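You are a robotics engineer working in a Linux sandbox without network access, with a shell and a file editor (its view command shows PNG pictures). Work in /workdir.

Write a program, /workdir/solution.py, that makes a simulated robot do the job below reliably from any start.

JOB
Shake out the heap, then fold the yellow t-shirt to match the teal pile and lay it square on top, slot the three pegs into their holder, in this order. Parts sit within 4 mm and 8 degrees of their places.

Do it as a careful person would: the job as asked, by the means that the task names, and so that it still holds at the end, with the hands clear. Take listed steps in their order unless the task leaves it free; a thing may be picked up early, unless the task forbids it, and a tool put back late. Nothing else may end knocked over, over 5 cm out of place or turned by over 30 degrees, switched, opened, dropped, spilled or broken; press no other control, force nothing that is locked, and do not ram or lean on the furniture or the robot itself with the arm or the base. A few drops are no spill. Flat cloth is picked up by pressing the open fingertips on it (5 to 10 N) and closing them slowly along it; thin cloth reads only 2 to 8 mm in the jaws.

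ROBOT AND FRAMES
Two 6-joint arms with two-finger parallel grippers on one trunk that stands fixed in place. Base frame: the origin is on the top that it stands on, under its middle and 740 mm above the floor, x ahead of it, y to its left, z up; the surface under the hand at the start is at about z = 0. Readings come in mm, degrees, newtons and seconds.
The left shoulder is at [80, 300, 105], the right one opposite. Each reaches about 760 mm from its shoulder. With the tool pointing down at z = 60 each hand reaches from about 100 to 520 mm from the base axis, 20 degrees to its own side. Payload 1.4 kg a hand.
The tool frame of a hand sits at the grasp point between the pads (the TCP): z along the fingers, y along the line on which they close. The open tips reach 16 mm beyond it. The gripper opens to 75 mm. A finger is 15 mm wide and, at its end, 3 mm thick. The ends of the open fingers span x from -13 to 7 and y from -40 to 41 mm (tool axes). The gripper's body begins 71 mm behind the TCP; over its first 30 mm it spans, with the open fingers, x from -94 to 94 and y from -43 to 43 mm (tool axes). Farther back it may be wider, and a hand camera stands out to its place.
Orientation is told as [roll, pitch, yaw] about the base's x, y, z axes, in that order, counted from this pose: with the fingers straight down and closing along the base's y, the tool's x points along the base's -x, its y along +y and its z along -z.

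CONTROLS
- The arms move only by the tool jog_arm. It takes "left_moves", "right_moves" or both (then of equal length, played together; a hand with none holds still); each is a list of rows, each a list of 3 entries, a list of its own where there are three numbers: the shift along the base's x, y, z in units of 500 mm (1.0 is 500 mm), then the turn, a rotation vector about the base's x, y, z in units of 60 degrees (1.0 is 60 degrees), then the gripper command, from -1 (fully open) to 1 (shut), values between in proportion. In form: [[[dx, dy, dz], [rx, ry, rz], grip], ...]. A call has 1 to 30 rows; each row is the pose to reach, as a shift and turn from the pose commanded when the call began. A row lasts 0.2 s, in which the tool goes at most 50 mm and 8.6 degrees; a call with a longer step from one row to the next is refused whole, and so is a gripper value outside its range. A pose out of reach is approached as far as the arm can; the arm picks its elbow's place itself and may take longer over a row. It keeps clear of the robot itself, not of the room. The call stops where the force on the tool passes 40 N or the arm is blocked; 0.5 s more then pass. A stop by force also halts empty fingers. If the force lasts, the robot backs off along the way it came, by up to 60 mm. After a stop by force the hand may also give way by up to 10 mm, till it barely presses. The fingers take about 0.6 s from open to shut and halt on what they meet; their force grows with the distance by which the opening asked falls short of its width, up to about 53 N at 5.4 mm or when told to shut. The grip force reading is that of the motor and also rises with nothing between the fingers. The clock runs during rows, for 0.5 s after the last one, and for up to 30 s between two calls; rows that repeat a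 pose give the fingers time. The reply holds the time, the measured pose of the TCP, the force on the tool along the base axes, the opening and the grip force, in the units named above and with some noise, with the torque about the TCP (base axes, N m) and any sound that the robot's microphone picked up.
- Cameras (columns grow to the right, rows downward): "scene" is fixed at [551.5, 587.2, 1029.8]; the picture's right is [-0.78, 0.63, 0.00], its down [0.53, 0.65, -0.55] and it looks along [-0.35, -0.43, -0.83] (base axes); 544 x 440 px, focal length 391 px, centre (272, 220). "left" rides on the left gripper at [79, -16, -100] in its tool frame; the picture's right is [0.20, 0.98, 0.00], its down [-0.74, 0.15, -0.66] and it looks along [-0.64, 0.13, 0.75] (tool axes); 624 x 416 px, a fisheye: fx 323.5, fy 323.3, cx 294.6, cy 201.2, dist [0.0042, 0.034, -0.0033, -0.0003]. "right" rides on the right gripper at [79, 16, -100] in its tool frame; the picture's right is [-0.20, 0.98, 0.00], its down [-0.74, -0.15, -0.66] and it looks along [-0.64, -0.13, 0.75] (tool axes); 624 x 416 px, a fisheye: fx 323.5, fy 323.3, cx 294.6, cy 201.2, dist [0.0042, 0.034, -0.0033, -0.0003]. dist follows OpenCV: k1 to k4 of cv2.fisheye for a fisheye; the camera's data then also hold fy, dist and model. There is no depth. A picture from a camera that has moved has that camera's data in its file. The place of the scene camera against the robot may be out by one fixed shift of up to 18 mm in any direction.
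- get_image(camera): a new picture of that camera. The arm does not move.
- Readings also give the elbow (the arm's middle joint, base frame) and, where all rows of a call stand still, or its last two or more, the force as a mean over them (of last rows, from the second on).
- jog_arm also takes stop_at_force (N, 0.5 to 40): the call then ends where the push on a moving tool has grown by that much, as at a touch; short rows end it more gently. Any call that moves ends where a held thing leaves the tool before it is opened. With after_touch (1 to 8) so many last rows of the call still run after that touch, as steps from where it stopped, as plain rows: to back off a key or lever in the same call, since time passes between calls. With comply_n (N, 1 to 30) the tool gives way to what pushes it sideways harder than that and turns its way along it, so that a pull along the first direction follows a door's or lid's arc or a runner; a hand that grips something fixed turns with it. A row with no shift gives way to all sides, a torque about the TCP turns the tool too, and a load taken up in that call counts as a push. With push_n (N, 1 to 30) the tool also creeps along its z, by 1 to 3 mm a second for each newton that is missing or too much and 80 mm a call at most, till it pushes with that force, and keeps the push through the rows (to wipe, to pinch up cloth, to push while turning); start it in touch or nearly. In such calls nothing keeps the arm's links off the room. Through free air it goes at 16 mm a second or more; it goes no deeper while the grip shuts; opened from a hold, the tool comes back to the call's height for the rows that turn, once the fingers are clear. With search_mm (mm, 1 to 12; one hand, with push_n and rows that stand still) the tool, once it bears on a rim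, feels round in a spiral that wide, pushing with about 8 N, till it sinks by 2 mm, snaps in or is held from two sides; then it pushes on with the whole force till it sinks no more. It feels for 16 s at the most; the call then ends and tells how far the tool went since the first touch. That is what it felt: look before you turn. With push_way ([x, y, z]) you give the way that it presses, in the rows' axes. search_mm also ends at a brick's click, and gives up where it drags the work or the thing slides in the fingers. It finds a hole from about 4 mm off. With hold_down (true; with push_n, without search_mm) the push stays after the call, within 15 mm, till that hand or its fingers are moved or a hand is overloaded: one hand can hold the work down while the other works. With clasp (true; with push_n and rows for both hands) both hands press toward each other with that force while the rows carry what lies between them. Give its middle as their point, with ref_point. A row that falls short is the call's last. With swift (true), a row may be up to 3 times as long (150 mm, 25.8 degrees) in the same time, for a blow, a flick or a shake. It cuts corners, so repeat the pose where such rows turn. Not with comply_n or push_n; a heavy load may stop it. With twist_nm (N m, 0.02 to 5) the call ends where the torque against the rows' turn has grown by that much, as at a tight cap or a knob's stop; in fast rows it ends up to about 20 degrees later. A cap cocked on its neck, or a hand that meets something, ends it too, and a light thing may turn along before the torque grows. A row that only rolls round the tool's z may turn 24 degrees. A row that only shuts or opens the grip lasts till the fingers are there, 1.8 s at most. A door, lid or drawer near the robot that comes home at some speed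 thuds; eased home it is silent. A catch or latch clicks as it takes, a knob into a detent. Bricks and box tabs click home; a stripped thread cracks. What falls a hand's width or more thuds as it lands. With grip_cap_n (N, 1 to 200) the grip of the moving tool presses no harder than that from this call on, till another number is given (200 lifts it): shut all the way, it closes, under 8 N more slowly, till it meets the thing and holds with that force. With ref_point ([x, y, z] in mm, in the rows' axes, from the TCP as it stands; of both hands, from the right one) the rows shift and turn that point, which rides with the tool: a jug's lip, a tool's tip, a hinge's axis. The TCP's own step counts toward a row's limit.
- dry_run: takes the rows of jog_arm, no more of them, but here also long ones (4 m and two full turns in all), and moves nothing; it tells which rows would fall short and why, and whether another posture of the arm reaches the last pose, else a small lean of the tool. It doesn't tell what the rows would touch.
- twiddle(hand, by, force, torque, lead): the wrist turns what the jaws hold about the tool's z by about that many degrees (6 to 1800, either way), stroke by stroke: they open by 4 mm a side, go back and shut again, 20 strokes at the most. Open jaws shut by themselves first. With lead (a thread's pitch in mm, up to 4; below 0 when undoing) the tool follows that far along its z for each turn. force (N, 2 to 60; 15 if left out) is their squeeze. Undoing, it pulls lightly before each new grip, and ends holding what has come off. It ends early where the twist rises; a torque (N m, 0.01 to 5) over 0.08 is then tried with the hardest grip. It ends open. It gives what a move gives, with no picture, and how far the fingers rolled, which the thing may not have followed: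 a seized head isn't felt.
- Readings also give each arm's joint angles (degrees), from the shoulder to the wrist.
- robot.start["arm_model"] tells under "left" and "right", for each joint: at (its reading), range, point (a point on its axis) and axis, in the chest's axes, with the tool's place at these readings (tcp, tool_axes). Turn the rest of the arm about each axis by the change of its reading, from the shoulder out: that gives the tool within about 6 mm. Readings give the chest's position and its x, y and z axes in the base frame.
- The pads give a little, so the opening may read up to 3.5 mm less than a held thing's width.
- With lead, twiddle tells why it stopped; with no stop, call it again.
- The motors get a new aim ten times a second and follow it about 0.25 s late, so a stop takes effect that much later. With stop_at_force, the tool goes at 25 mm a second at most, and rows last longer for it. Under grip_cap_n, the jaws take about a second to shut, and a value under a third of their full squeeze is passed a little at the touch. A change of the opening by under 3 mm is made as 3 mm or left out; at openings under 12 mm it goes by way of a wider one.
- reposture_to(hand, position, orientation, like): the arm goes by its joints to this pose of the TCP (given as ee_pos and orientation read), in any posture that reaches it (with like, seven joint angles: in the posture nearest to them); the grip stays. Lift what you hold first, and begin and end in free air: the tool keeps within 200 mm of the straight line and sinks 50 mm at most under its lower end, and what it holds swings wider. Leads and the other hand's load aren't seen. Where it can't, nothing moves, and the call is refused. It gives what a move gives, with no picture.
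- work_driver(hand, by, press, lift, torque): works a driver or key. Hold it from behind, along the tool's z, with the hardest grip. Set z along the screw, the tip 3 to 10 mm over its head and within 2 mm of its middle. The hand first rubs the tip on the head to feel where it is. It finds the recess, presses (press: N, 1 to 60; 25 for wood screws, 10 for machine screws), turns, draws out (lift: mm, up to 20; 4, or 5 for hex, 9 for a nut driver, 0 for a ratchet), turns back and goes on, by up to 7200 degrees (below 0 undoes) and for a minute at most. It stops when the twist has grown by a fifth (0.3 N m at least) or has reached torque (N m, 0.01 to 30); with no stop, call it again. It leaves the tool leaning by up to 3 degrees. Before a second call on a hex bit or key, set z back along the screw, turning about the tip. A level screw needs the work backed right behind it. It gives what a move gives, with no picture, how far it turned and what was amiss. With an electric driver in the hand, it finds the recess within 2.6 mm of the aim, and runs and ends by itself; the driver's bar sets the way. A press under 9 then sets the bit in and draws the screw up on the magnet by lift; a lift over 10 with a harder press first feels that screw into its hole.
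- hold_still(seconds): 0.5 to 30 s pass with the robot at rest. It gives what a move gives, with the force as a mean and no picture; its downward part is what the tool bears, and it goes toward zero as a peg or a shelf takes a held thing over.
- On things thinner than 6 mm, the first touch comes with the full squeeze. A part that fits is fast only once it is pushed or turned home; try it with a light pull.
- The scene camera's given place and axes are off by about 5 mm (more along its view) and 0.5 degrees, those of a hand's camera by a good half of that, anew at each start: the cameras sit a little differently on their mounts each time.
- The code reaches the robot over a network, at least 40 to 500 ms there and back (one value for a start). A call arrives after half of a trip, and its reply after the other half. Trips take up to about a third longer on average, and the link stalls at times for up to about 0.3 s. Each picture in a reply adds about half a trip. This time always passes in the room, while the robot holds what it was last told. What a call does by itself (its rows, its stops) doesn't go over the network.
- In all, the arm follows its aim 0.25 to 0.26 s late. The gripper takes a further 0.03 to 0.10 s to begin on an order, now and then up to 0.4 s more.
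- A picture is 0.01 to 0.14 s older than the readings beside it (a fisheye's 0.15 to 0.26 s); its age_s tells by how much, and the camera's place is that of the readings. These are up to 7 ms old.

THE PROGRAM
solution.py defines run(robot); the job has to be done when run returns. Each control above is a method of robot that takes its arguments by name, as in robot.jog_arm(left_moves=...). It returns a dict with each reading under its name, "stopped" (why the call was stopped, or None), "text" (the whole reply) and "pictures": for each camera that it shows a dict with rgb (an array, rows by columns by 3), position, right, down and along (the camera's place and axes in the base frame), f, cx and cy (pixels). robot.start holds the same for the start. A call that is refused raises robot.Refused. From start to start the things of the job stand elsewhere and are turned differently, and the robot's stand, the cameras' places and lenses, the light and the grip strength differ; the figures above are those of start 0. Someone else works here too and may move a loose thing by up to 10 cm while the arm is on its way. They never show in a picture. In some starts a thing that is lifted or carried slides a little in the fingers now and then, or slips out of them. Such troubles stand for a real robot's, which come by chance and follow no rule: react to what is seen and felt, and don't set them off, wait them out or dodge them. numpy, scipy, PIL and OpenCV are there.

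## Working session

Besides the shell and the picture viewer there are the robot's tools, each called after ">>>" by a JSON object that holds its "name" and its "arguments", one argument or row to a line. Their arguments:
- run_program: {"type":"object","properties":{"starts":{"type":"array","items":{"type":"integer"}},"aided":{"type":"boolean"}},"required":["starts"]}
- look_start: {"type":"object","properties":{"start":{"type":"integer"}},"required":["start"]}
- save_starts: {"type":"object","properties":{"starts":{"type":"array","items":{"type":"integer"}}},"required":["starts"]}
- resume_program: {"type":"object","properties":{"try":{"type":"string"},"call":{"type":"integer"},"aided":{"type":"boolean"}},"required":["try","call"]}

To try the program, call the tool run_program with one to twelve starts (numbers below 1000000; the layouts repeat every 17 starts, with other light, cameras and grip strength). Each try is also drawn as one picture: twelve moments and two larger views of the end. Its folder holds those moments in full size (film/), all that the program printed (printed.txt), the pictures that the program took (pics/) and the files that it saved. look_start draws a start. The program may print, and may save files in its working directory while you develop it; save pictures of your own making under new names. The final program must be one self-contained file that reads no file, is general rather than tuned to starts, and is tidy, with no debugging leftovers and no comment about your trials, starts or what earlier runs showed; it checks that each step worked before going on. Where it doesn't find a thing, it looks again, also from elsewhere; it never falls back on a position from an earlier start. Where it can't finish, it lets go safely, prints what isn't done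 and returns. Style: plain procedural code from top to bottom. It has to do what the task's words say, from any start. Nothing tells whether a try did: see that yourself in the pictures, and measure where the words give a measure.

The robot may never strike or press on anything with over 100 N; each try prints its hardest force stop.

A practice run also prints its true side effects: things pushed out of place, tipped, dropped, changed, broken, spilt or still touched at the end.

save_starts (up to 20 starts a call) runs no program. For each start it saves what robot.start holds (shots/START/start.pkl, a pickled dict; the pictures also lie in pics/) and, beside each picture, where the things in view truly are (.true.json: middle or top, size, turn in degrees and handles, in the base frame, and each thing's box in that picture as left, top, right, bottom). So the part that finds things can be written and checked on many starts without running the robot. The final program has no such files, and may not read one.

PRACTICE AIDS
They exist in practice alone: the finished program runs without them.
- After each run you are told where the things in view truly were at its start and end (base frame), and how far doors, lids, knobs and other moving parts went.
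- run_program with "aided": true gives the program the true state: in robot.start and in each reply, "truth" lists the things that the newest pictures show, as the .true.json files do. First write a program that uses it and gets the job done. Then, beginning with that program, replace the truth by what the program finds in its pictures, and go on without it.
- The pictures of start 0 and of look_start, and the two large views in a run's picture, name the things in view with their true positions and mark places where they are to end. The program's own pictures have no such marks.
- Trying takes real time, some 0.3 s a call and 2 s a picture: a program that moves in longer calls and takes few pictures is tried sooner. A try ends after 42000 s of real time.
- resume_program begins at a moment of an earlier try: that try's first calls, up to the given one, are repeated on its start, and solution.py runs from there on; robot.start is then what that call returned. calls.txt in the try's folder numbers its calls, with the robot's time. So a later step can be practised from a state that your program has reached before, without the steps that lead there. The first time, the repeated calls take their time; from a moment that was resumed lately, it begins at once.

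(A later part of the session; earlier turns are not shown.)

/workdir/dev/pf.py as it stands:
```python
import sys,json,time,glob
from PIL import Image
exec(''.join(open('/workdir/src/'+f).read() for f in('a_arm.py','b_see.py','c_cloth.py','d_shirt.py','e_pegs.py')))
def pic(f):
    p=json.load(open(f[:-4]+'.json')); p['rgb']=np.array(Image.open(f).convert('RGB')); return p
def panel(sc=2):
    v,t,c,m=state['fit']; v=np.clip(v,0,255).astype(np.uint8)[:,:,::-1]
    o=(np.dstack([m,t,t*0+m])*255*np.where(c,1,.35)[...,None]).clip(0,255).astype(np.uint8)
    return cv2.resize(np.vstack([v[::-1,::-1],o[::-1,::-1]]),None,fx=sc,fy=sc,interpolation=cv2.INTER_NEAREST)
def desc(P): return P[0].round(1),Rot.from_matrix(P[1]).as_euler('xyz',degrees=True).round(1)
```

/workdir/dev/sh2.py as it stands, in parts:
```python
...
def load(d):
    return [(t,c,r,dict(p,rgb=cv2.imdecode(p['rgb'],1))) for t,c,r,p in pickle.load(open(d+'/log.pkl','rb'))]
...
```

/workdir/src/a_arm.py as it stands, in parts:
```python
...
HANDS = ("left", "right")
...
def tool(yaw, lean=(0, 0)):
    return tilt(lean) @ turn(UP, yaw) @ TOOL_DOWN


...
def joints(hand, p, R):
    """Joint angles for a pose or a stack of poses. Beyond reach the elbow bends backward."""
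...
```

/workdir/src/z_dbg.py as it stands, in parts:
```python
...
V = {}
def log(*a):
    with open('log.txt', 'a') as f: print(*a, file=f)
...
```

View /tmp/m.png

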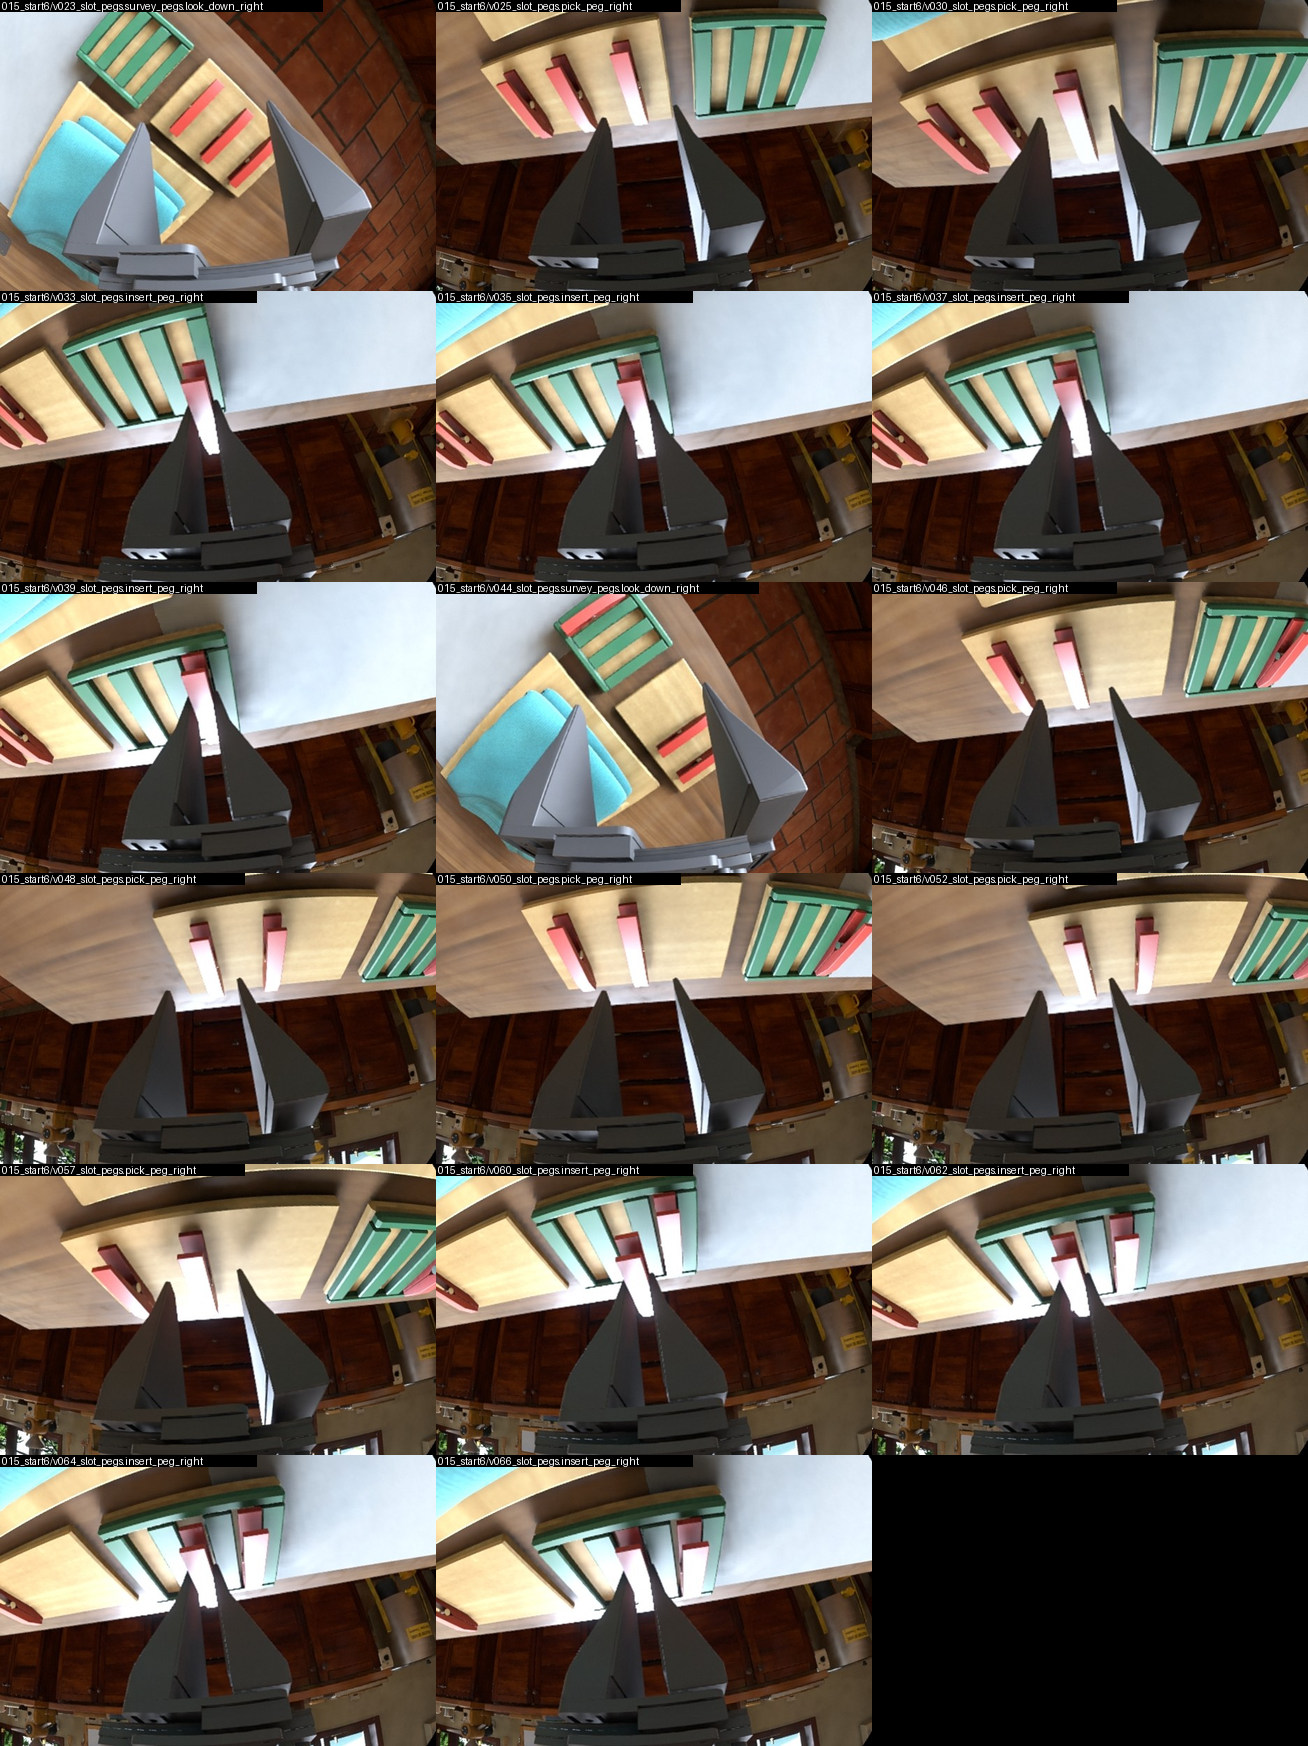

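```bash
cd /workdir; cat > dev/ps.py <<'E'
import sys,re,ast,numpy as np
for d in sys.argv[1:]:
    L=open(d+'/log.txt').read().split('\n'); V=eval(L[0]); print('==',d[-8:],{k:V.get(k) for k in ('search','ipush','delta')})
    T=None; last=None; pose=''; n=0; extra=''
    def rel(T):
        h=[t for t in T if t[0].startswith('peg h')]
        if not h: return []
        h=h[0]; a=np.radians(h[2]-90); o=[]
        for t in T:
            if t[0].startswith('red'):
                d=np.subtract(t[1],h[1]); x,y=d[0]*np.cos(a)+d[1]*np.sin(a),-d[0]*np.sin(a)+d[1]*np.cos(a)
                if abs(y)<52: o.append('(%.0f %.0f z%.0f y%.0f t%d)'%(x,y,t[1][2],t[2]-h[2],t[3]))
        return o,h[1][:2]
    for l in L:
        if l.startswith('  TRUTH #') and '(' in l and '{' not in l: T=[eval(x) for x in re.findall(r"\('.*?, \d+\)",l)]
        if l.startswith('    right'): pose=l
        if l.startswith('#') and 'insert' in l and ('[\'' in l or 'stopped' in l): extra+=l[l.index('wall'):][8:200]
        if l.startswith('  align'): last=(l,rel(T)); n+=1
        if l.startswith('  PUSHED'):
            print(' ',n,re.sub(' +',' ',last[0][7:]),'| lean',re.findall(r'\] \[[-\d.]+, ([-\d.]+)',pose)[0],'\n      ',*last[1],'->',re.sub(' +',' ',l[13:42]),*rel(T),extra); n=0; extra=''
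        if l.startswith('SETBACK'): print(' ',l)
E
python3 dev/ps.py runs/015_start{0,2,3,5,6,7,9,12,13} | tr -d "'" | cut -c1-330 | head -150
```

```text
== 5_start0 {search: 4, ipush: 6, delta: 7}
  2  [ 0.7 -0.4 13.4] [-0.7 -0.4 0.4] misfit 0.267 grasp [3. 0.4 8.9] | lean -9.1 
       [(4 28 z25 y0 t1)] [497.0, -245.0] ->  3.3 [ 0.1 1.4 11.3] [ 0.5 - [(3 30 z23 y-1 t3)] [497.0, -245.0]   [the right tool went since the first touch: [-1.3, 1.6, -2.5]]
  4  [-0.4 0.9 8.8] [0. 0.3 0.3] misfit 0.185 grasp [3.1 0.5 8.9] | lean -7.6 
       [(3 29 z21 y-1 t6)] [497.0, -245.0] ->  -1.0 [-2. 1.4 10.2] [-2.2  [(1 30 z22 y-1 t8)] [498.0, -247.0]   [the right tool went since the first touch: [-0.6, -0.1, 0.7]]
  4  [-0.4 0.8 10.7] [ 0.4 -0.2 0.2] misfit 0.255 grasp [3.1 0.6 8.9] | lean -8.2 
       [(2 29 z23 y0 t7)] [498.0, -247.0] ->  2.4 [ 0.1 1.3 10.3] [-0.8 - [(3 30 z22 y0 t8)] [498.0, -250.0]   [the right tool went since the first touch: [-0.1, 0.2, 0.8]]
  2  [-1.2 -0.6 13.8] [-1.2 0.1 -0.1] misfit 0.367 grasp [ 3.9 -0.2 6.3] | lean -7.4 
       [(2 -2 z24 y-1 t1), (2 30 z17 y-1 t0)] [498.0, -250.0] ->  6.0 [-1.1 2. 7.5] [-1.4 - [(2 1 z18 y0 t2), (2 29 z17 y-1 t0)] [498.0, -249.0]  stopped in row 4 (right hand): it sank and bears again, or is held from two sides; the commanded pose is now the measured one [the right tool went since the first touch: [0.0, 3.3, -6.
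  4  [-1.4 0.9 8.6] [0.2 0.2 0.4] misfit 0.282 grasp [4.2 0.2 6.3] | lean -7.6 
       [(2 -1 z19 y0 t1), (2 30 z17 y-1 t0)] [501.0, -250.0] ->  5.6 [-1.5 1. 7.5] [ 0.1 - [(2 -1 z18 y0 t1), (2 29 z17 y-1 t0)] [503.0, -250.0]   [the right tool went since the first touch: [-0.4, 0.2, 0.0]]
  4  [-1.1 0.4 10.5] [0.3 0.4 0.2] misfit 0.271 grasp [4.2 0.4 6.3] | lean -7.9 
       [(2 -2 z21 y0 t1), (1 29 z17 y0 t0)] [505.0, -251.0] ->  4.2 [-1.7 1. 7.8] [-0.2 - [(2 -1 z18 y0 t1), (1 30 z17 y-1 t0)] [505.0, -252.0]   [the right tool went since the first touch: [-0.4, 0.2, 0.0]]
  4  [ 0.2 -0.5 14.6] [ 0.2 -0.3 -0.5] misfit 0.284 grasp [ 2.7 -0.3 7. ] | lean -6.6 
       [(3 -32 z25 y-1 t2), (2 -1 z17 y0 t0), (1 30 z17 y-1 t0)] [505.0, -252.0] ->  3.9 [-3.2 2.1 8. ] [-0.5  [(-1 -29 z18 y0 t2), (1 -1 z17 y0 t0), (1 29 z17 y0 t0)] [505.0, -251.0] 4 stopped in row 4 (right hand): it sank and bears again, or is held from two sides; the commanded pose is now the measured one [the right tool we
  2  [-0.6 0.5 9.8] [ 0.3 -0.1 -0.1] misfit 0.222 grasp [ 2.7 -0.2 7. ] | lean -8.5 
       [(3 -32 z20 y0 t2), (2 -1 z17 y0 t0), (1 29 z17 y0 t0)] [505.0, -251.0] ->  3.4 [-0.3 0.8 8.3] [ 0.4 - [(3 -31 z19 y0 t2), (2 -1 z17 y0 t0), (1 29 z17 y0 t0)] [505.0, -251.0] 7  [the right tool went since the first touch: [-0.2, 0.2, -0.1]]
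  4  [-0.7 1. 11.5] [-0.2 0.5 -0.5] misfit 0.236 grasp [3.1 0.1 6.9] | lean -8.0 
       [(2 -31 z22 y0 t1), (1 -1 z17 y0 t0), (1 29 z17 y0 t0)] [508.0, -252.0] ->  1.8 [-1.3 1.2 8.4] [ 0.1 - [(2 -31 z19 y0 t1), (1 -1 z17 y0 t0), (1 29 z17 y0 t0)] [508.0, -252.0] 2  [the right tool went since the first touch: [-0.1, 0.1, 0.0]]
== 5_start2 {search: 0, ipush: 3, delta: 7}
  4  [-1. 1. 10.3] [-0. 0.1 -0.1] misfit 0.134 grasp [ 6.1 -2. 5.7] | lean -13.5 
       [(-1 31 z28 y0 t1)] [494.0, -391.0] ->  3.2 [0.6 0.3 7.3] [-0. 0.1 [(-0 31 z25 y0 t1)] [494.0, -391.0] 
  2  [ 1.2 0.4 10.4] [-0. -0.1 -0. ] misfit 0.091 grasp [ 4.8 -2.5 6. ] | lean -13.6 
       [(1 31 z28 y0 t1)] [494.0, -391.0] ->  8.0 [-0.3 0.3 2.8] [-0.1 - [(-1 31 z20 y0 t1)] [494.0, -391.0] 
  SETBACK the holder is not where it was seen
  SETBACK the holder is not where it was seen
  SETBACK the peg slipped from the fingers
  5  [ 0.5 -0.1 10.9] [-0.8 -0.1 -0. ] misfit 0.555 grasp [-6.8 -3.1 6.1] | lean -6.1 
       [(-16 -29 z29 y-145 t91), (-0 -1 z17 y0 t0), (-1 29 z17 y0 t0)] [491.0, -408.0] ->  7.0 [-2. -0.2 5.5] [-2.2 - [(-15 -29 z23 y-139 t91), (-0 -1 z17 y0 t0), (-1 29 z17 y0 t0)] [491.0, -408.0] 
  4  [-2.7 1.9 8.7] [0.8 0.4 0.1] misfit 0.654 grasp [-4.2 -3.1 5.9] | lean -5.6 
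       [(-16 -28 z26 y-3 t89), (-0 -1 z17 y0 t0), (-1 29 z17 y0 t0)] [491.0, -408.0] ->  8.6 [-0.4 -0.3 4.6] [-0.1  [(-12 -29 z23 y-45 t90), (-1 -1 z17 y0 t0), (-1 29 z17 y0 t0)] [491.0, -408.0] 
== 5_start3 {search: 4, ipush: 6, delta: 7}
  4  [-0.2 -2. 13.2] [-0.6 0.1 -0.3] misfit 0.115 grasp [ 4.5 -2.2 5.4] | lean -20.8 
       [(1 27 z26 y-1 t2)] [493.0, -392.0] ->  1.4 [1. 1.9 7.9] [-0.1 -4.1 [(2 31 z21 y0 t7)] [494.0, -391.0]  stopped in row 4 (right hand): it sank and bears again, or is held from two sides; the commanded pose is now the measured one [the right tool went since the first touch: [0.9, 4.0, -4.8]]
  4  [ 0.3 1.2 10. ] [ 0.3 0.3 -0.1] misfit 0.059 grasp [ 5.3 -2.3 5.3] | lean -18.9 
       [(1 30 z23 y0 t2)] [494.0, -391.0] ->  2.4 [-0. 0.4 7.4] [ 2. - [(2 30 z21 y0 t6)] [494.0, -392.0]   [the right tool went since the first touch: [0.0, -1.2, -1.8]]
  4  [-0.7 -0.3 11.3] [-0.1 0.2 0.1] misfit 0.104 grasp [ 5.2 -2.2 5.3] | lean -18.6 
       [(2 29 z25 y0 t2)] [492.0, -401.0] ->  2.8 [2. 0. 7.9] [ 1. -3.1 [(4 29 z21 y0 t6)] [491.0, -403.0]   [the right tool went since the first touch: [-0.3, -1.8, -2.3]]
  4  [-0.6 -1.9 12.4] [-0.3 -0.1 -0.2] misfit 0.048 grasp [ 8.7 -2.2 5.4] | lean -19.6 
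       [(2 -2 z24 y-1 t2), (-1 30 z16 y0 t0)] [486.0, -405.0] ->  5.2 [-2.7 2.1 5.6] [-1.3  [(-0 1 z18 y0 t2), (-1 29 z17 y0 t0)] [490.0, -403.0]  stopped in row 4 (right hand): it sank and bears again, or is held from two sides; the commanded pose is now the measured one [the right tool went since the first touch: [0.1, 5.3, -6
  3  [-0.4 0. 10.7] [ 0.1 0.2 -0. ] misfit 0.031 grasp [ 9. -2.2 5.3] | lean -22.0 
       [(2 -1 z23 y0 t0), (-1 29 z17 y1 t0)] [490.0, -403.0] ->  6.7 [-1.4 0.7 5.8] [ 0.3 - [(1 -1 z18 y1 t1), (-2 29 z17 y1 t0)] [491.0, -403.0]   [the right tool went since the first touch: [-0.5, 0.1, 0.0]]
  3  [ 0. 0. 10.8] [-0.3 0.3 0.1] misfit 0.057 grasp [ 8.4 -2.8 5.5] | lean -20.7 
       [(2 -1 z24 y0 t1), (-2 30 z17 y1 t0)] [492.0, -404.0] ->  7.7 [-1. 0.4 5.8] [-0.8 - [(-1 -1 z18 y0 t1), (-2 29 z16 y1 t0)] [494.0, -404.0]   [the right tool went since the first touch: [-0.9, 0.3, 0.0]]
  SETBACK the peg slipped from the fingers
  4  [-3.7 -0.6 17. ] [ 0.5 -0.4 -0.5] misfit 0.396 grasp [11.8 -2.3 3.4] | lean -29.0 
       [(2 -32 z25 y0 t2), (2 0 z16 y0 t0), (-2 29 z17 y1 t0)] [497.0, -405.0] ->  -10.3 [-3.4 -1.4 18.8] [-0.6 [(2 -33 z27 y3 t3), (2 0 z17 y0 t0), (-2 29 z17 y1 t0)] [500.0, -406.0] 6  [the right tool went since the first touch: [-1.3, -0.6, 1.8]]
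  4  [-0.8 0.4 17.7] [-0.1 -0.3 -0.6] misfit 0.445 grasp [12.3 -1.6 3.2] | lean -26.4 
       [(5 -33 z25 y0 t2), (2 0 z16 y-1 t0), (-1 29 z16 y0 t0)] [501.0, -406.0] ->  -2.1 [-6.3 2.5 19.5] [ 1.9  [(1 -28 z25 y-1 t4), (2 1 z17 y0 t0), (-2 30 z17 y1 t0)] [503.0, -411.0] 1 stopped in row 1 (right hand): the force on the tool passed its limit at 42 N (the readings are from after the stop); the commanded pose is now
  4  [-5.9 5.2 16.3] [0.5 0.7 0.4] misfit 0.374 grasp [14.5 -0.3 2.2] | lean -29.0 
       [(2 -30 z24 y0 t4), (2 0 z16 y0 t0), (-1 29 z16 y0 t0)] [504.0, -411.0] ->  -6.1 [-6.4 -1.2 16.3] [ 4.3  [(2 -29 z27 y0 t7), (2 1 z17 y0 t0), (-1 30 z17 y1 t0)] [505.0, -412.0] 5 stopped in row 1 (right hand): the force on the tool passed its limit at 45 N (the readings are from after the stop); the commanded pose is now 
  4  [-6.8 -2.4 19.5] [-0.5 1. -0.2] misfit 0.355 grasp [10.1 -1.7 6.5] | lean -14.8 
       [(-4 27 z33 y-1 t1), (2 1 z16 y0 t0), (-0 30 z16 y1 t1)] [505.0, -412.0] ->  -13.2 [-5.8 -2.4 20.3] [ 4.8 [(-3 27 z34 y-1 t3), (2 0 z17 y0 t0), (-1 29 z17 y-1 t3)] [506.0, -411.0] 6  [the right tool went since the first touch: [-0.2, -0.5, 0.8]]
  4  [-3.8 -1.4 19.4] [-0.5 0.5 0.2] misfit 0.366 grasp [13.1 -1.4 6. ] | lean -9.4 
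       [(1 27 z33 y-1 t1), (2 0 z16 y-1 t0), (2 29 z16 y-1 t1)] [507.0, -411.0] ->  -1.9 [-5.8 -0.4 20.3] [-0.2  [(1 28 z34 y1 t2), (2 0 z17 y0 t0), (1 30 z17 y1 t2)] [507.0, -411.0] 8 stopped in row 1 (right hand): the force on the tool passed its limit at 48 N (the readings are from after the stop); the commanded pose is now t
  4  [-6.2 -0.4 19.3] [-0.1 1.6 -0.2] misfit 0.343 grasp [12.5 -1.6 6.1] | lean -10.8 
       [(-0 28 z33 y0 t1), (2 0 z16 y0 t0), (-1 30 z16 y0 t1)] [508.0, -411.0] ->  -4.2 [-4.9 1.5 19.4] [-1.  [(-1 31 z33 y0 t2), (2 0 z17 y0 t0), (2 31 z16 y0 t2)] [508.0, -411.0] 6 stopped in row 1 (right hand): the force on the tool passed its limit at 41 N (the readings are from after the stop); the commanded pose is now the
== 5_start5 {search: 4, ipush: 10, delta: 7}
  2  [ 0.2 -0.4 12.2] [ 0.8 -0.1 0. ] misfit 0.278 grasp [0.6 0.8 7. ] | lean -14.0 
       [(0 30 z27 y0 t1)] [497.0, -395.0] ->  10.8 [ 0.7 -0.5 3.4] [ 0.2  [(1 30 z18 y-1 t2)] [497.0, -395.0]   [the right tool went since the first touch: [-0.1, 0.0, 0.0]]
  SETBACK the holder is not where it was seen
  SETBACK the peg slipped from the fingers
  SETBACK the peg slipped from the fingers
  SETBACK the peg slipped from the fingers
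== 5_start6 {search: 0, ipush: 6, delta: 7}
  3  [-0.1 0. 12.8] [ 0.1 -0.6 -0.3] misfit 0.463 grasp [-2.7 -2.5 7.3] | lean -7.8 
       [(-3 31 z33 y0 t2)] [497.0, -395.0] ->  9.7 [-0.5 -0.2 3.1] [-0.2 - [(-3 31 z23 y0 t3)] [497.0, -395.0] 
  3  [-0.1 0.4 10.1] [ 0. -0.9 -0.2] misfit 0.0 grasp [ 4.1 -1.8 4.2] | lean -18.6 
       [(-1 1 z26 y0 t1), (-3 31 z21 y0 t6)] [497.0, -395.0] ->  7.6 [0.2 0.6 3.2] [-0.1 -1.1 [(-2 1 z19 y0 t1), (-3 31 z21 y0 t6)] [497.0, -395.0] 
  SETBACK the peg is not where it was seen
  SETBACK the peg is not where it was seen
  SETBACK the peg is not where it was seen
== 5_start7 {search: 4, ipush: 6, delta: 9}
  4  [14.2 -8.3 13.9] [-2.2 -2.1 0.1] misfit 0.186 grasp [ 5.3 -5.8 8.8] | lean -10.7 
       [(15 23 z28 y1 t6)] [507.0, -396.0] ->  -2.0 [ 0.6 1.7 12.2] [ 3.9  [(1 31 z27 y0 t7)] [508.0, -396.0]   [the right tool went since the first touch: [0.2, -0.2, 2.7]]
  4  [ 0. -0.5 8.4] [-0.4 0.2 -0.1] misfit 0.163 grasp [ 5.6 -4.8 8.7] | lean -14.4 
       [(-0 29 z22 y0 t1)] [508.0, -396.0] ->  6.3 [ 1.3 -0.3 2.6] [ 0.9  [(2 30 z17 y0 t2)] [505.0, -399.0]   [the right tool went since the first touch: [0.5, -1.8, 0.9]]
  4  [-0.7 -2.8 12.7] [-0.9 0.1 0. ] misfit 0.239 grasp [11.1 -5.1 5.9] | lean -28.6 
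       [(2 -2 z26 y0 t3), (2 29 z16 y0 t0)] [505.0, -399.0] ->  -2.3 [ 0.4 -3.6 13.9] [ 0.4  [(2 -3 z26 y0 t3), (2 30 z17 y0 t0)] [505.0, -399.0]   [the right tool went since the first touch: [-1.2, -0.1, 1.4]]
  4  [ 1.9 -0.8 11.9] [-0.5 0.4 0.4] misfit 0.399 grasp [10.7 -5. 6. ] | lean -23.0 
       [(5 -1 z25 y0 t1), (2 29 z16 y0 t0)] [505.0, -398.0] ->  5.4 [-2.9 1.3 5.5] [0.6 3. [(-1 1 z18 y0 t3), (3 29 z17 y0 t0)] [501.0, -396.0]  stopped in row 4 (right hand): it sank and bears again, or is held from two sides; the commanded pose is now the measured one [the right tool went since the first touch: [-8.8, 3.2, -6.
  2  [-0.3 0.7 10.9] [ 0.1 -0.1 -0.1] misfit 0.323 grasp [10.7 -4.8 6. ] | lean -31.6 
       [(2 -0 z24 y-1 t1), (2 30 z17 y0 t0)] [502.0, -396.0] ->  4.2 [1.3 2.5 6.3] [-0.9 -5.2 [(5 1 z21 y0 t7), (2 30 z17 y0 t0)] [502.0, -396.0]   [the right tool went since the first touch: [-1.6, 0.8, -3.1]]
  SETBACK the peg slipped from the fingers
  4  [-6.4 3. 13.1] [ 0.1 1.4 -0.3] misfit 0.021 grasp [ 8.9 -4.6 9.6] | lean -21.0 
       [(-3 -28 z26 y0 t3), (2 30 z17 y0 t0)] [501.0, -409.0] ->  -2.5 [0.6 0.5 9.4] [ 0.4 -8. [(1 -29 z23 y1 t10), (1 31 z17 y0 t0)] [517.0, -418.0]   [the right tool went since the first touch: [17.6, -8.7, -2.4]]
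  4  [ 0.5 -0.9 12. ] [ 0.4 -0. 0.2] misfit 0.186 grasp [ 8.5 -5. 9.7] | lean -13.6 
       [(2 -32 z26 y0 t2), (1 30 z17 y0 t0)] [514.0, -428.0] ->  8.1 [-0.8 1.4 3.8] [-0.8 - [(-1 -29 z17 y0 t1), (1 30 z17 y0 t0)] [513.0, -425.0] 4 stopped in row 4 (right hand): it sank and bears again, or is held from two sides; the commanded pose is now the measured one [the right tool went since the first touch: [-3.4, 5.3,
  SETBACK the peg is not where it was seen
== 5_start9 {search: 2, ipush: 6, delta: 7}
  4  [ 0.9 -1.7 13.3] [-0.7 -0.3 -0.1] misfit 0.144 grasp [ 3.7 -1.8 8.4] | lean -11.8 
       [(3 28 z25 y-1 t3)] [497.0, -395.0] ->  -0.1 [ 0.4 -0.5 13.8] [ 0.4  [(3 29 z25 y-2 t0)] [497.0, -395.0]   [the right tool went since the first touch: [-0.1, 1.2, -0.3]]
  4  [ 1.1 -1.4 13.2] [-0.5 -0.5 0.4] misfit 0.131 grasp [ 3.5 -1.8 8.4] | lean -12.3 
       [(3 28 z25 y0 t1)] [497.0, -395.0] ->  1.2 [-0.8 1. 9.4] [ 2.6 - [(2 30 z21 y-2 t6)] [497.0, -395.0]   [the right tool went since the first touch: [-2.1, 0.7, -4.0]]
  2  [-1. 0.2 10.9] [-0. 0.1 0.4] misfit 0.098 grasp [ 3.6 -1.4 8.4] | lean -10.1 
       [(2 29 z22 y0 t4)] [497.0, -395.0] ->  2.0 [-1.2 1.3 8.8] [ 0.5  [(2 31 z21 y-1 t6)] [498.0, -396.0]   [the right tool went since the first touch: [0.2, 0.3, -1.1]]
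  SETBACK the holder is not where it was seen
  SETBACK the holder is not where it was seen
  SETBACK the peg slipped from the fingers
  SETBACK the peg slipped from the fingers
== _start12 {search: 0, ipush: 6, delta: 7}
  3  [-0.6 -0.5 9.9] [-0.3 -0.2 0.1] misfit 0.105 grasp [-0.1 -0.5 6.5] | lean -5.0 
       [(1 29 z23 y0 t1)] [513.0, -241.0] ->  4.6 [-0.4 -0.5 6. ] [-0.1  [(1 29 z19 y-1 t1)] [513.0, -241.0] 
  2  [-0.1 -0.2 8.8] [-0.2 -0.1 0.2] misfit 0.122 grasp [ 0.1 -0.7 6.4] | lean -5.0 
       [(2 29 z22 y0 t1)] [513.0, -241.0] ->  4.0 [-0.9 -0.6 6.1] [-0.1  [(-0 29 z19 y0 t1)] [513.0, -241.0] 
  2  [ 0. -0.2 9. ] [-0.2 -0.1 0.1] misfit 0.093 grasp [-0.2 -0.5 6.5] | lean -5.0 
       [(2 29 z22 y-1 t1)] [513.0, -241.0] ->  4.6 [-1.2 -0.6 6. ] [-0. - [(1 29 z19 y-1 t1)] [513.0, -241.0] 
  2  [-1. -0.3 11.5] [-0.5 -0.4 0.1] misfit 0.114 grasp [ 1.3 -0.1 6.9] | lean -6.0 
       [(1 -1 z21 y0 t2), (1 29 z17 y1 t0)] [514.0, -241.0] ->  4.6 [-0.8 0. 7.2] [-0.6 - [(1 -1 z17 y0 t1), (1 29 z17 y1 t0)] [514.0, -241.0]   [right hand out of reach, approached as far as the arm can: row 3 (row 3: joint 4 at its end (1 is at the shoulder); short by 7.0 mm and 0.0 degrees)]
  2  [-0.7 0.3 11.9] [ 0.4 0.1 -0.1] misfit 0.085 grasp [1.5 0.5 6.9] | lean -5.8 
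       [(2 -1 z21 y0 t1), (1 29 z17 y1 t0)] [515.0, -241.0] ->  5.5 [-1.6 0.3 7. ] [ 0.1 - [(2 -1 z17 y0 t1), (1 29 z16 y1 t0)] [515.0, -241.0] 
  2  [-0.7 0.3 10.6] [ 0.3 -0. 0.1] misfit 0.065 grasp [1.4 0.1 6.9] | lean -5.7 
       [(2 -1 z21 y0 t1), (2 30 z17 y0 t0)] [516.0, -242.0] ->  4.1 [-1.2 -0.2 7.2] [ 0.4 - [(2 -1 z17 y0 t1), (2 30 z17 y0 t0)] [516.0, -242.0] 
  3  [-0.3 0.3 11.9] [-0.3 -0. -0.6] misfit 0.226 grasp [3.6 0.1 7.7] | lean -8.3 
       [(2 -31 z23 y-1 t2), (1 -1 z17 y0 t0), (1 29 z17 y0 t0)] [517.0, -242.0] ->  5.7 [-0.5 0.2 7. ] [-0.4 - [(2 -31 z18 y-1 t2), (1 -1 z17 y-1 t0), (3 29 z17 y0 t0)] [517.0, -242.0] 
  2  [ 0.1 -0.5 8.6] [-0. 0.1 0.1] misfit 0.172 grasp [ 3.3 -0.3 7.7] | lean -8.3 
       [(2 -31 z20 y0 t2), (2 0 z17 y0 t0), (2 30 z17 y0 t0)] [517.0, -243.0] ->  2.6 [ 0.8 -0.3 6.8] [-0.1 - [(2 -31 z18 y0 t2), (2 0 z17 y0 t0), (2 30 z17 y0 t0)] [517.0, -243.0] 
  2  [-0.3 0. 10. ] [ 0. -0. 0.3] misfit 0.208 grasp [3.8 0.3 7.7] | lean -8.1 
       [(2 -31 z20 y0 t2), (2 -1 z17 y0 t0), (2 30 z17 y0 t0)] [517.0, -243.0] ->  3.7 [-1.6 0.1 7.1] [-0.1 - [(1 -31 z18 y0 t2), (2 -1 z17 y0 t0), (2 30 z17 y0 t0)] [517.0, -243.0] 
== _start13 {search: 4, ipush: 6, delta: 7}
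  3  [0.2 0.1 9.9] [-0.6 0. -0.3] misfit 0.092 grasp [ 7.7 -3. 6.8] | lean -14.3 
       [(-1 31 z30 y-1 t4)] [505.0, -397.0] ->  8.0 [2.1 0.4 3.8] [-1.3 0.5 [(-0 32 z25 y-1 t1)] [505.0, -397.0]   [the right tool went since the first touch: [0.5, 1.0, -2.5]]
  4  [ 0.7 0.2 10.8] [ 0.1 0.6 -0.4] misfit 0.083 grasp [ 7.6 -3.3 5. ] | lean -20.2 
       [(-1 1 z30 y-1 t3), (-1 29 z19 y0 t47)] [505.0, -397.0] ->  8.1 [5.4 2.4 4.6] [-0. 0.9 [(3 3 z25 y0 t1), (-2 29 z19 y0 t47)] [505.0, -396.0]   [the right tool went since the first touch: [3.5, 2.7, -2.9]]
  4  [1.1 0.7 8.2] [0.1 0.1 0.4] misfit 0.111 grasp [ 9.9 -3. 6.2] | lean -8.8 
       [(2 -29 z24 y1 t8), (-1 28 z19 y0 t44)] [505.0, -397.0] ->  10.6 [2.1 0.5 3.2] [ 0.8 0. [(1 -30 z20 y0 t6), (-2 28 z19 y0 t44)] [506.0, -397.0]   [the right tool went since the first touch: [0.6, -0.4, -1.0]]
  4  [ 1.7 1. 11.9] [ 0.1 -0.4 0.4] misfit 0.113 grasp [11.6 -2.5 5.7] | lean -9.9 
       [(-1 -30 z17 y1 t0), (3 -0 z26 y0 t6)] [508.0, -404.0] ->  5.1 [ 0.8 -0.5 6.2] [ 0.4 - [(-1 -29 z17 y1 t0), (2 -0 z21 y0 t6)] [509.0, -404.0]   [the right tool went since the first touch: [-0.5, -0.6, -2.5]]
  3  [ 0.7 0.4 11.5] [-0.1 0. 0.2] misfit 0.114 grasp [10.9 -2.3 5.8] | lean -9.1 
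       [(-1 -30 z17 y0 t0), (1 -0 z26 y-1 t4)] [506.0, -405.0] ->  12.4 [ 2.3 -1. 0.7] [ 0.4  [(-2 -29 z16 y0 t0), (2 -0 z16 y0 t0)] [510.0, -406.0]   [the right tool went since the first touch: [4.6, -1.7, -2.6]]
  SETBACK the holder is not where it was seen
```

```bash
cd /workdir; grep -B6 -A4 "joint 4 at" runs/015_start12/log.txt | cut -c1-200; grep -h -o "joint [0-9] at its end" runs/01[45]*/log.txt | sort | uniq -c; cat > /tmp/t.py <<'E'
exec(open('/workdir/dev/pf.py').read())
import pickle
print(pickle.load(open('shots/1/start.pkl','rb'))['arm_model']['right'])
for p in ((515,-241,20),(497,-587,10),(497,-540,10),(497,-493,10),(505,-597,10),(485,-587,10),(497,-395,20)):
    print(p,[(l,joints('right',np.array(p,float),tool(0,(l,0))).round()[2:4].tolist()) for l in (0,4,8,12,16)])
lo=[]
for f in glob.glob('runs/01[45]*/log.pkl'):
    for t,c,r,p in pickle.load(open(f,'rb')):
        for h in HANDS: lo.append(r[h+'_joint angles'][3])
print(np.sort(lo)[:20])
E
python3 /tmp/t.py
```

```text
  holder [ 517.  -243.8   -4.8] [-0.3  1.5 -6.1] misfit 0.039
  PUSHED sank 4.6 [-1.2 -0.6  6. ] [-0.  -0.1  0.1]
#52 slot_pegs.insert_peg.go t 59.0 wall 259  
    right [ 520.9 -213.7   18.5] err [ 1. -0. -3.] [-0.2, -4.8, -6.1] F [-7.3, -1.0, -1.4] w 12.1
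#53 slot_pegs.insert_peg.go t 60.9 wall 268  
    right [ 521.3 -213.4   19.5] err [0. 0. 1.] [-0.1, -4.9, -6.1] F [1.6, 0.0, 0.5] w 24.2
#54 slot_pegs.insert_peg.go t 62.3 wall 271  ['right hand out of reach, approached as far as the arm can: row 3 (row 3: joint 4 at its end (1 is at the shoulder); short by 7.0 mm and 0.0 degrees)']
    right [ 520.5 -213.7   56.8] err [-1. -0. -8.] [-0.1, -5.0, -6.1] F [-2.3, -1.1, 0.2] w 24.2
  fly [-40, -28, -28, -20, -20]
#55 slot_pegs.survey_pegs.look_down t 64.6 wall 277  
    right [ 504.4 -314.5  127.6] err [-1.  1. -2.] [5.8, 26.2, -104.6] F [-3.4, 0.9, -2.4] w 74.9
      1 joint 3 at its end
     20 joint 4 at its end
{'at': [-58.97, 1.24, 0.0, 101.97, 76.45, 90.45, -58.62], 'range': [[-148.0, 173.0], [-88.0, 118.0], [0.0, 0.0], [2.0, 175.0], [-88.0, 88.0], [2.0, 178.0], [-118.0, 118.0]], 'point': [[60.0, -300.0, -40.9], [70.3, -317.1, 0.0], [70.3, -317.1, 0.0], [73.3, -322.0, 264.0], [203.3, -538.2, 266.4], [223.9, -572.4, 192.6], [203.4, -538.9, 157.1]], 'axis': [[0.0, 0.0, 1.0], [0.8569, 0.5156, 0.0], [0.0, 0.0, 0.0], [0.8569, 0.5156, 0.0], [0.8569, 0.5156, 0.0], [-0.5155, 0.8568, -0.0059], [-0.0037, -0.0091, -1.0]], 'slides': [False, False, False, False, False, False, False], 'tcp': [158.9, -539.8, 26.3], 'tool_axes': [[-1.0, 0.0062, 0.0037], [0.0061, 0.9999, -0.0092], [-0.0037, -0.0091, -1.0]]}
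(515, -241, 20) [(0, [33.0, 86.0]), (4, [48.0, 75.0]), (8, [59.0, 67.0]), (12, [68.0, 59.0]), (16, [76.0, 52.0])]
(497, -587, 10) [(0, [-7.0, 104.0]), (4, [-0.0, 97.0]), (8, [6.0, 91.0]), (12, [13.0, 85.0]), (16, [39.0, 69.0])]
(497, -540, 10) [(0, [3.0, 99.0]), (4, [10.0, 93.0]), (8, [32.0, 79.0]), (12, [47.0, 68.0]), (16, [57.0, 60.0])]
(497, -493, 10) [(0, [12.0, 95.0]), (4, [37.0, 80.0]), (8, [50.0, 70.0]), (12, [60.0, 62.0]), (16, [68.0, 54.0])]
(505, -597, 10) [(0, [-13.0, 106.0]), (4, [-6.0, 100.0]), (8, [1.0, 94.0]), (12, [8.0, 87.0]), (16, [21.0, 78.0])]
(485, -587, 10) [(0, [-2.0, 101.0]), (4, [4.0, 95.0]), (8, [11.0, 89.0]), (12, [33.0, 75.0]), (16, [47.0, 65.0])]
(497, -395, 20) [(0, [45.0, 80.0]), (4, [56.0, 72.0]), (8, [65.0, 64.0]), (12, [73.0, 57.0]), (16, [80.0, 50.0])]
[14.8 14.8 15.  15.6 15.8 16.  16.4 16.5 16.6 16.6 16.7 16.7 16.8 17.
 17.  17.2 17.6 19.1 19.3 19.3]
```

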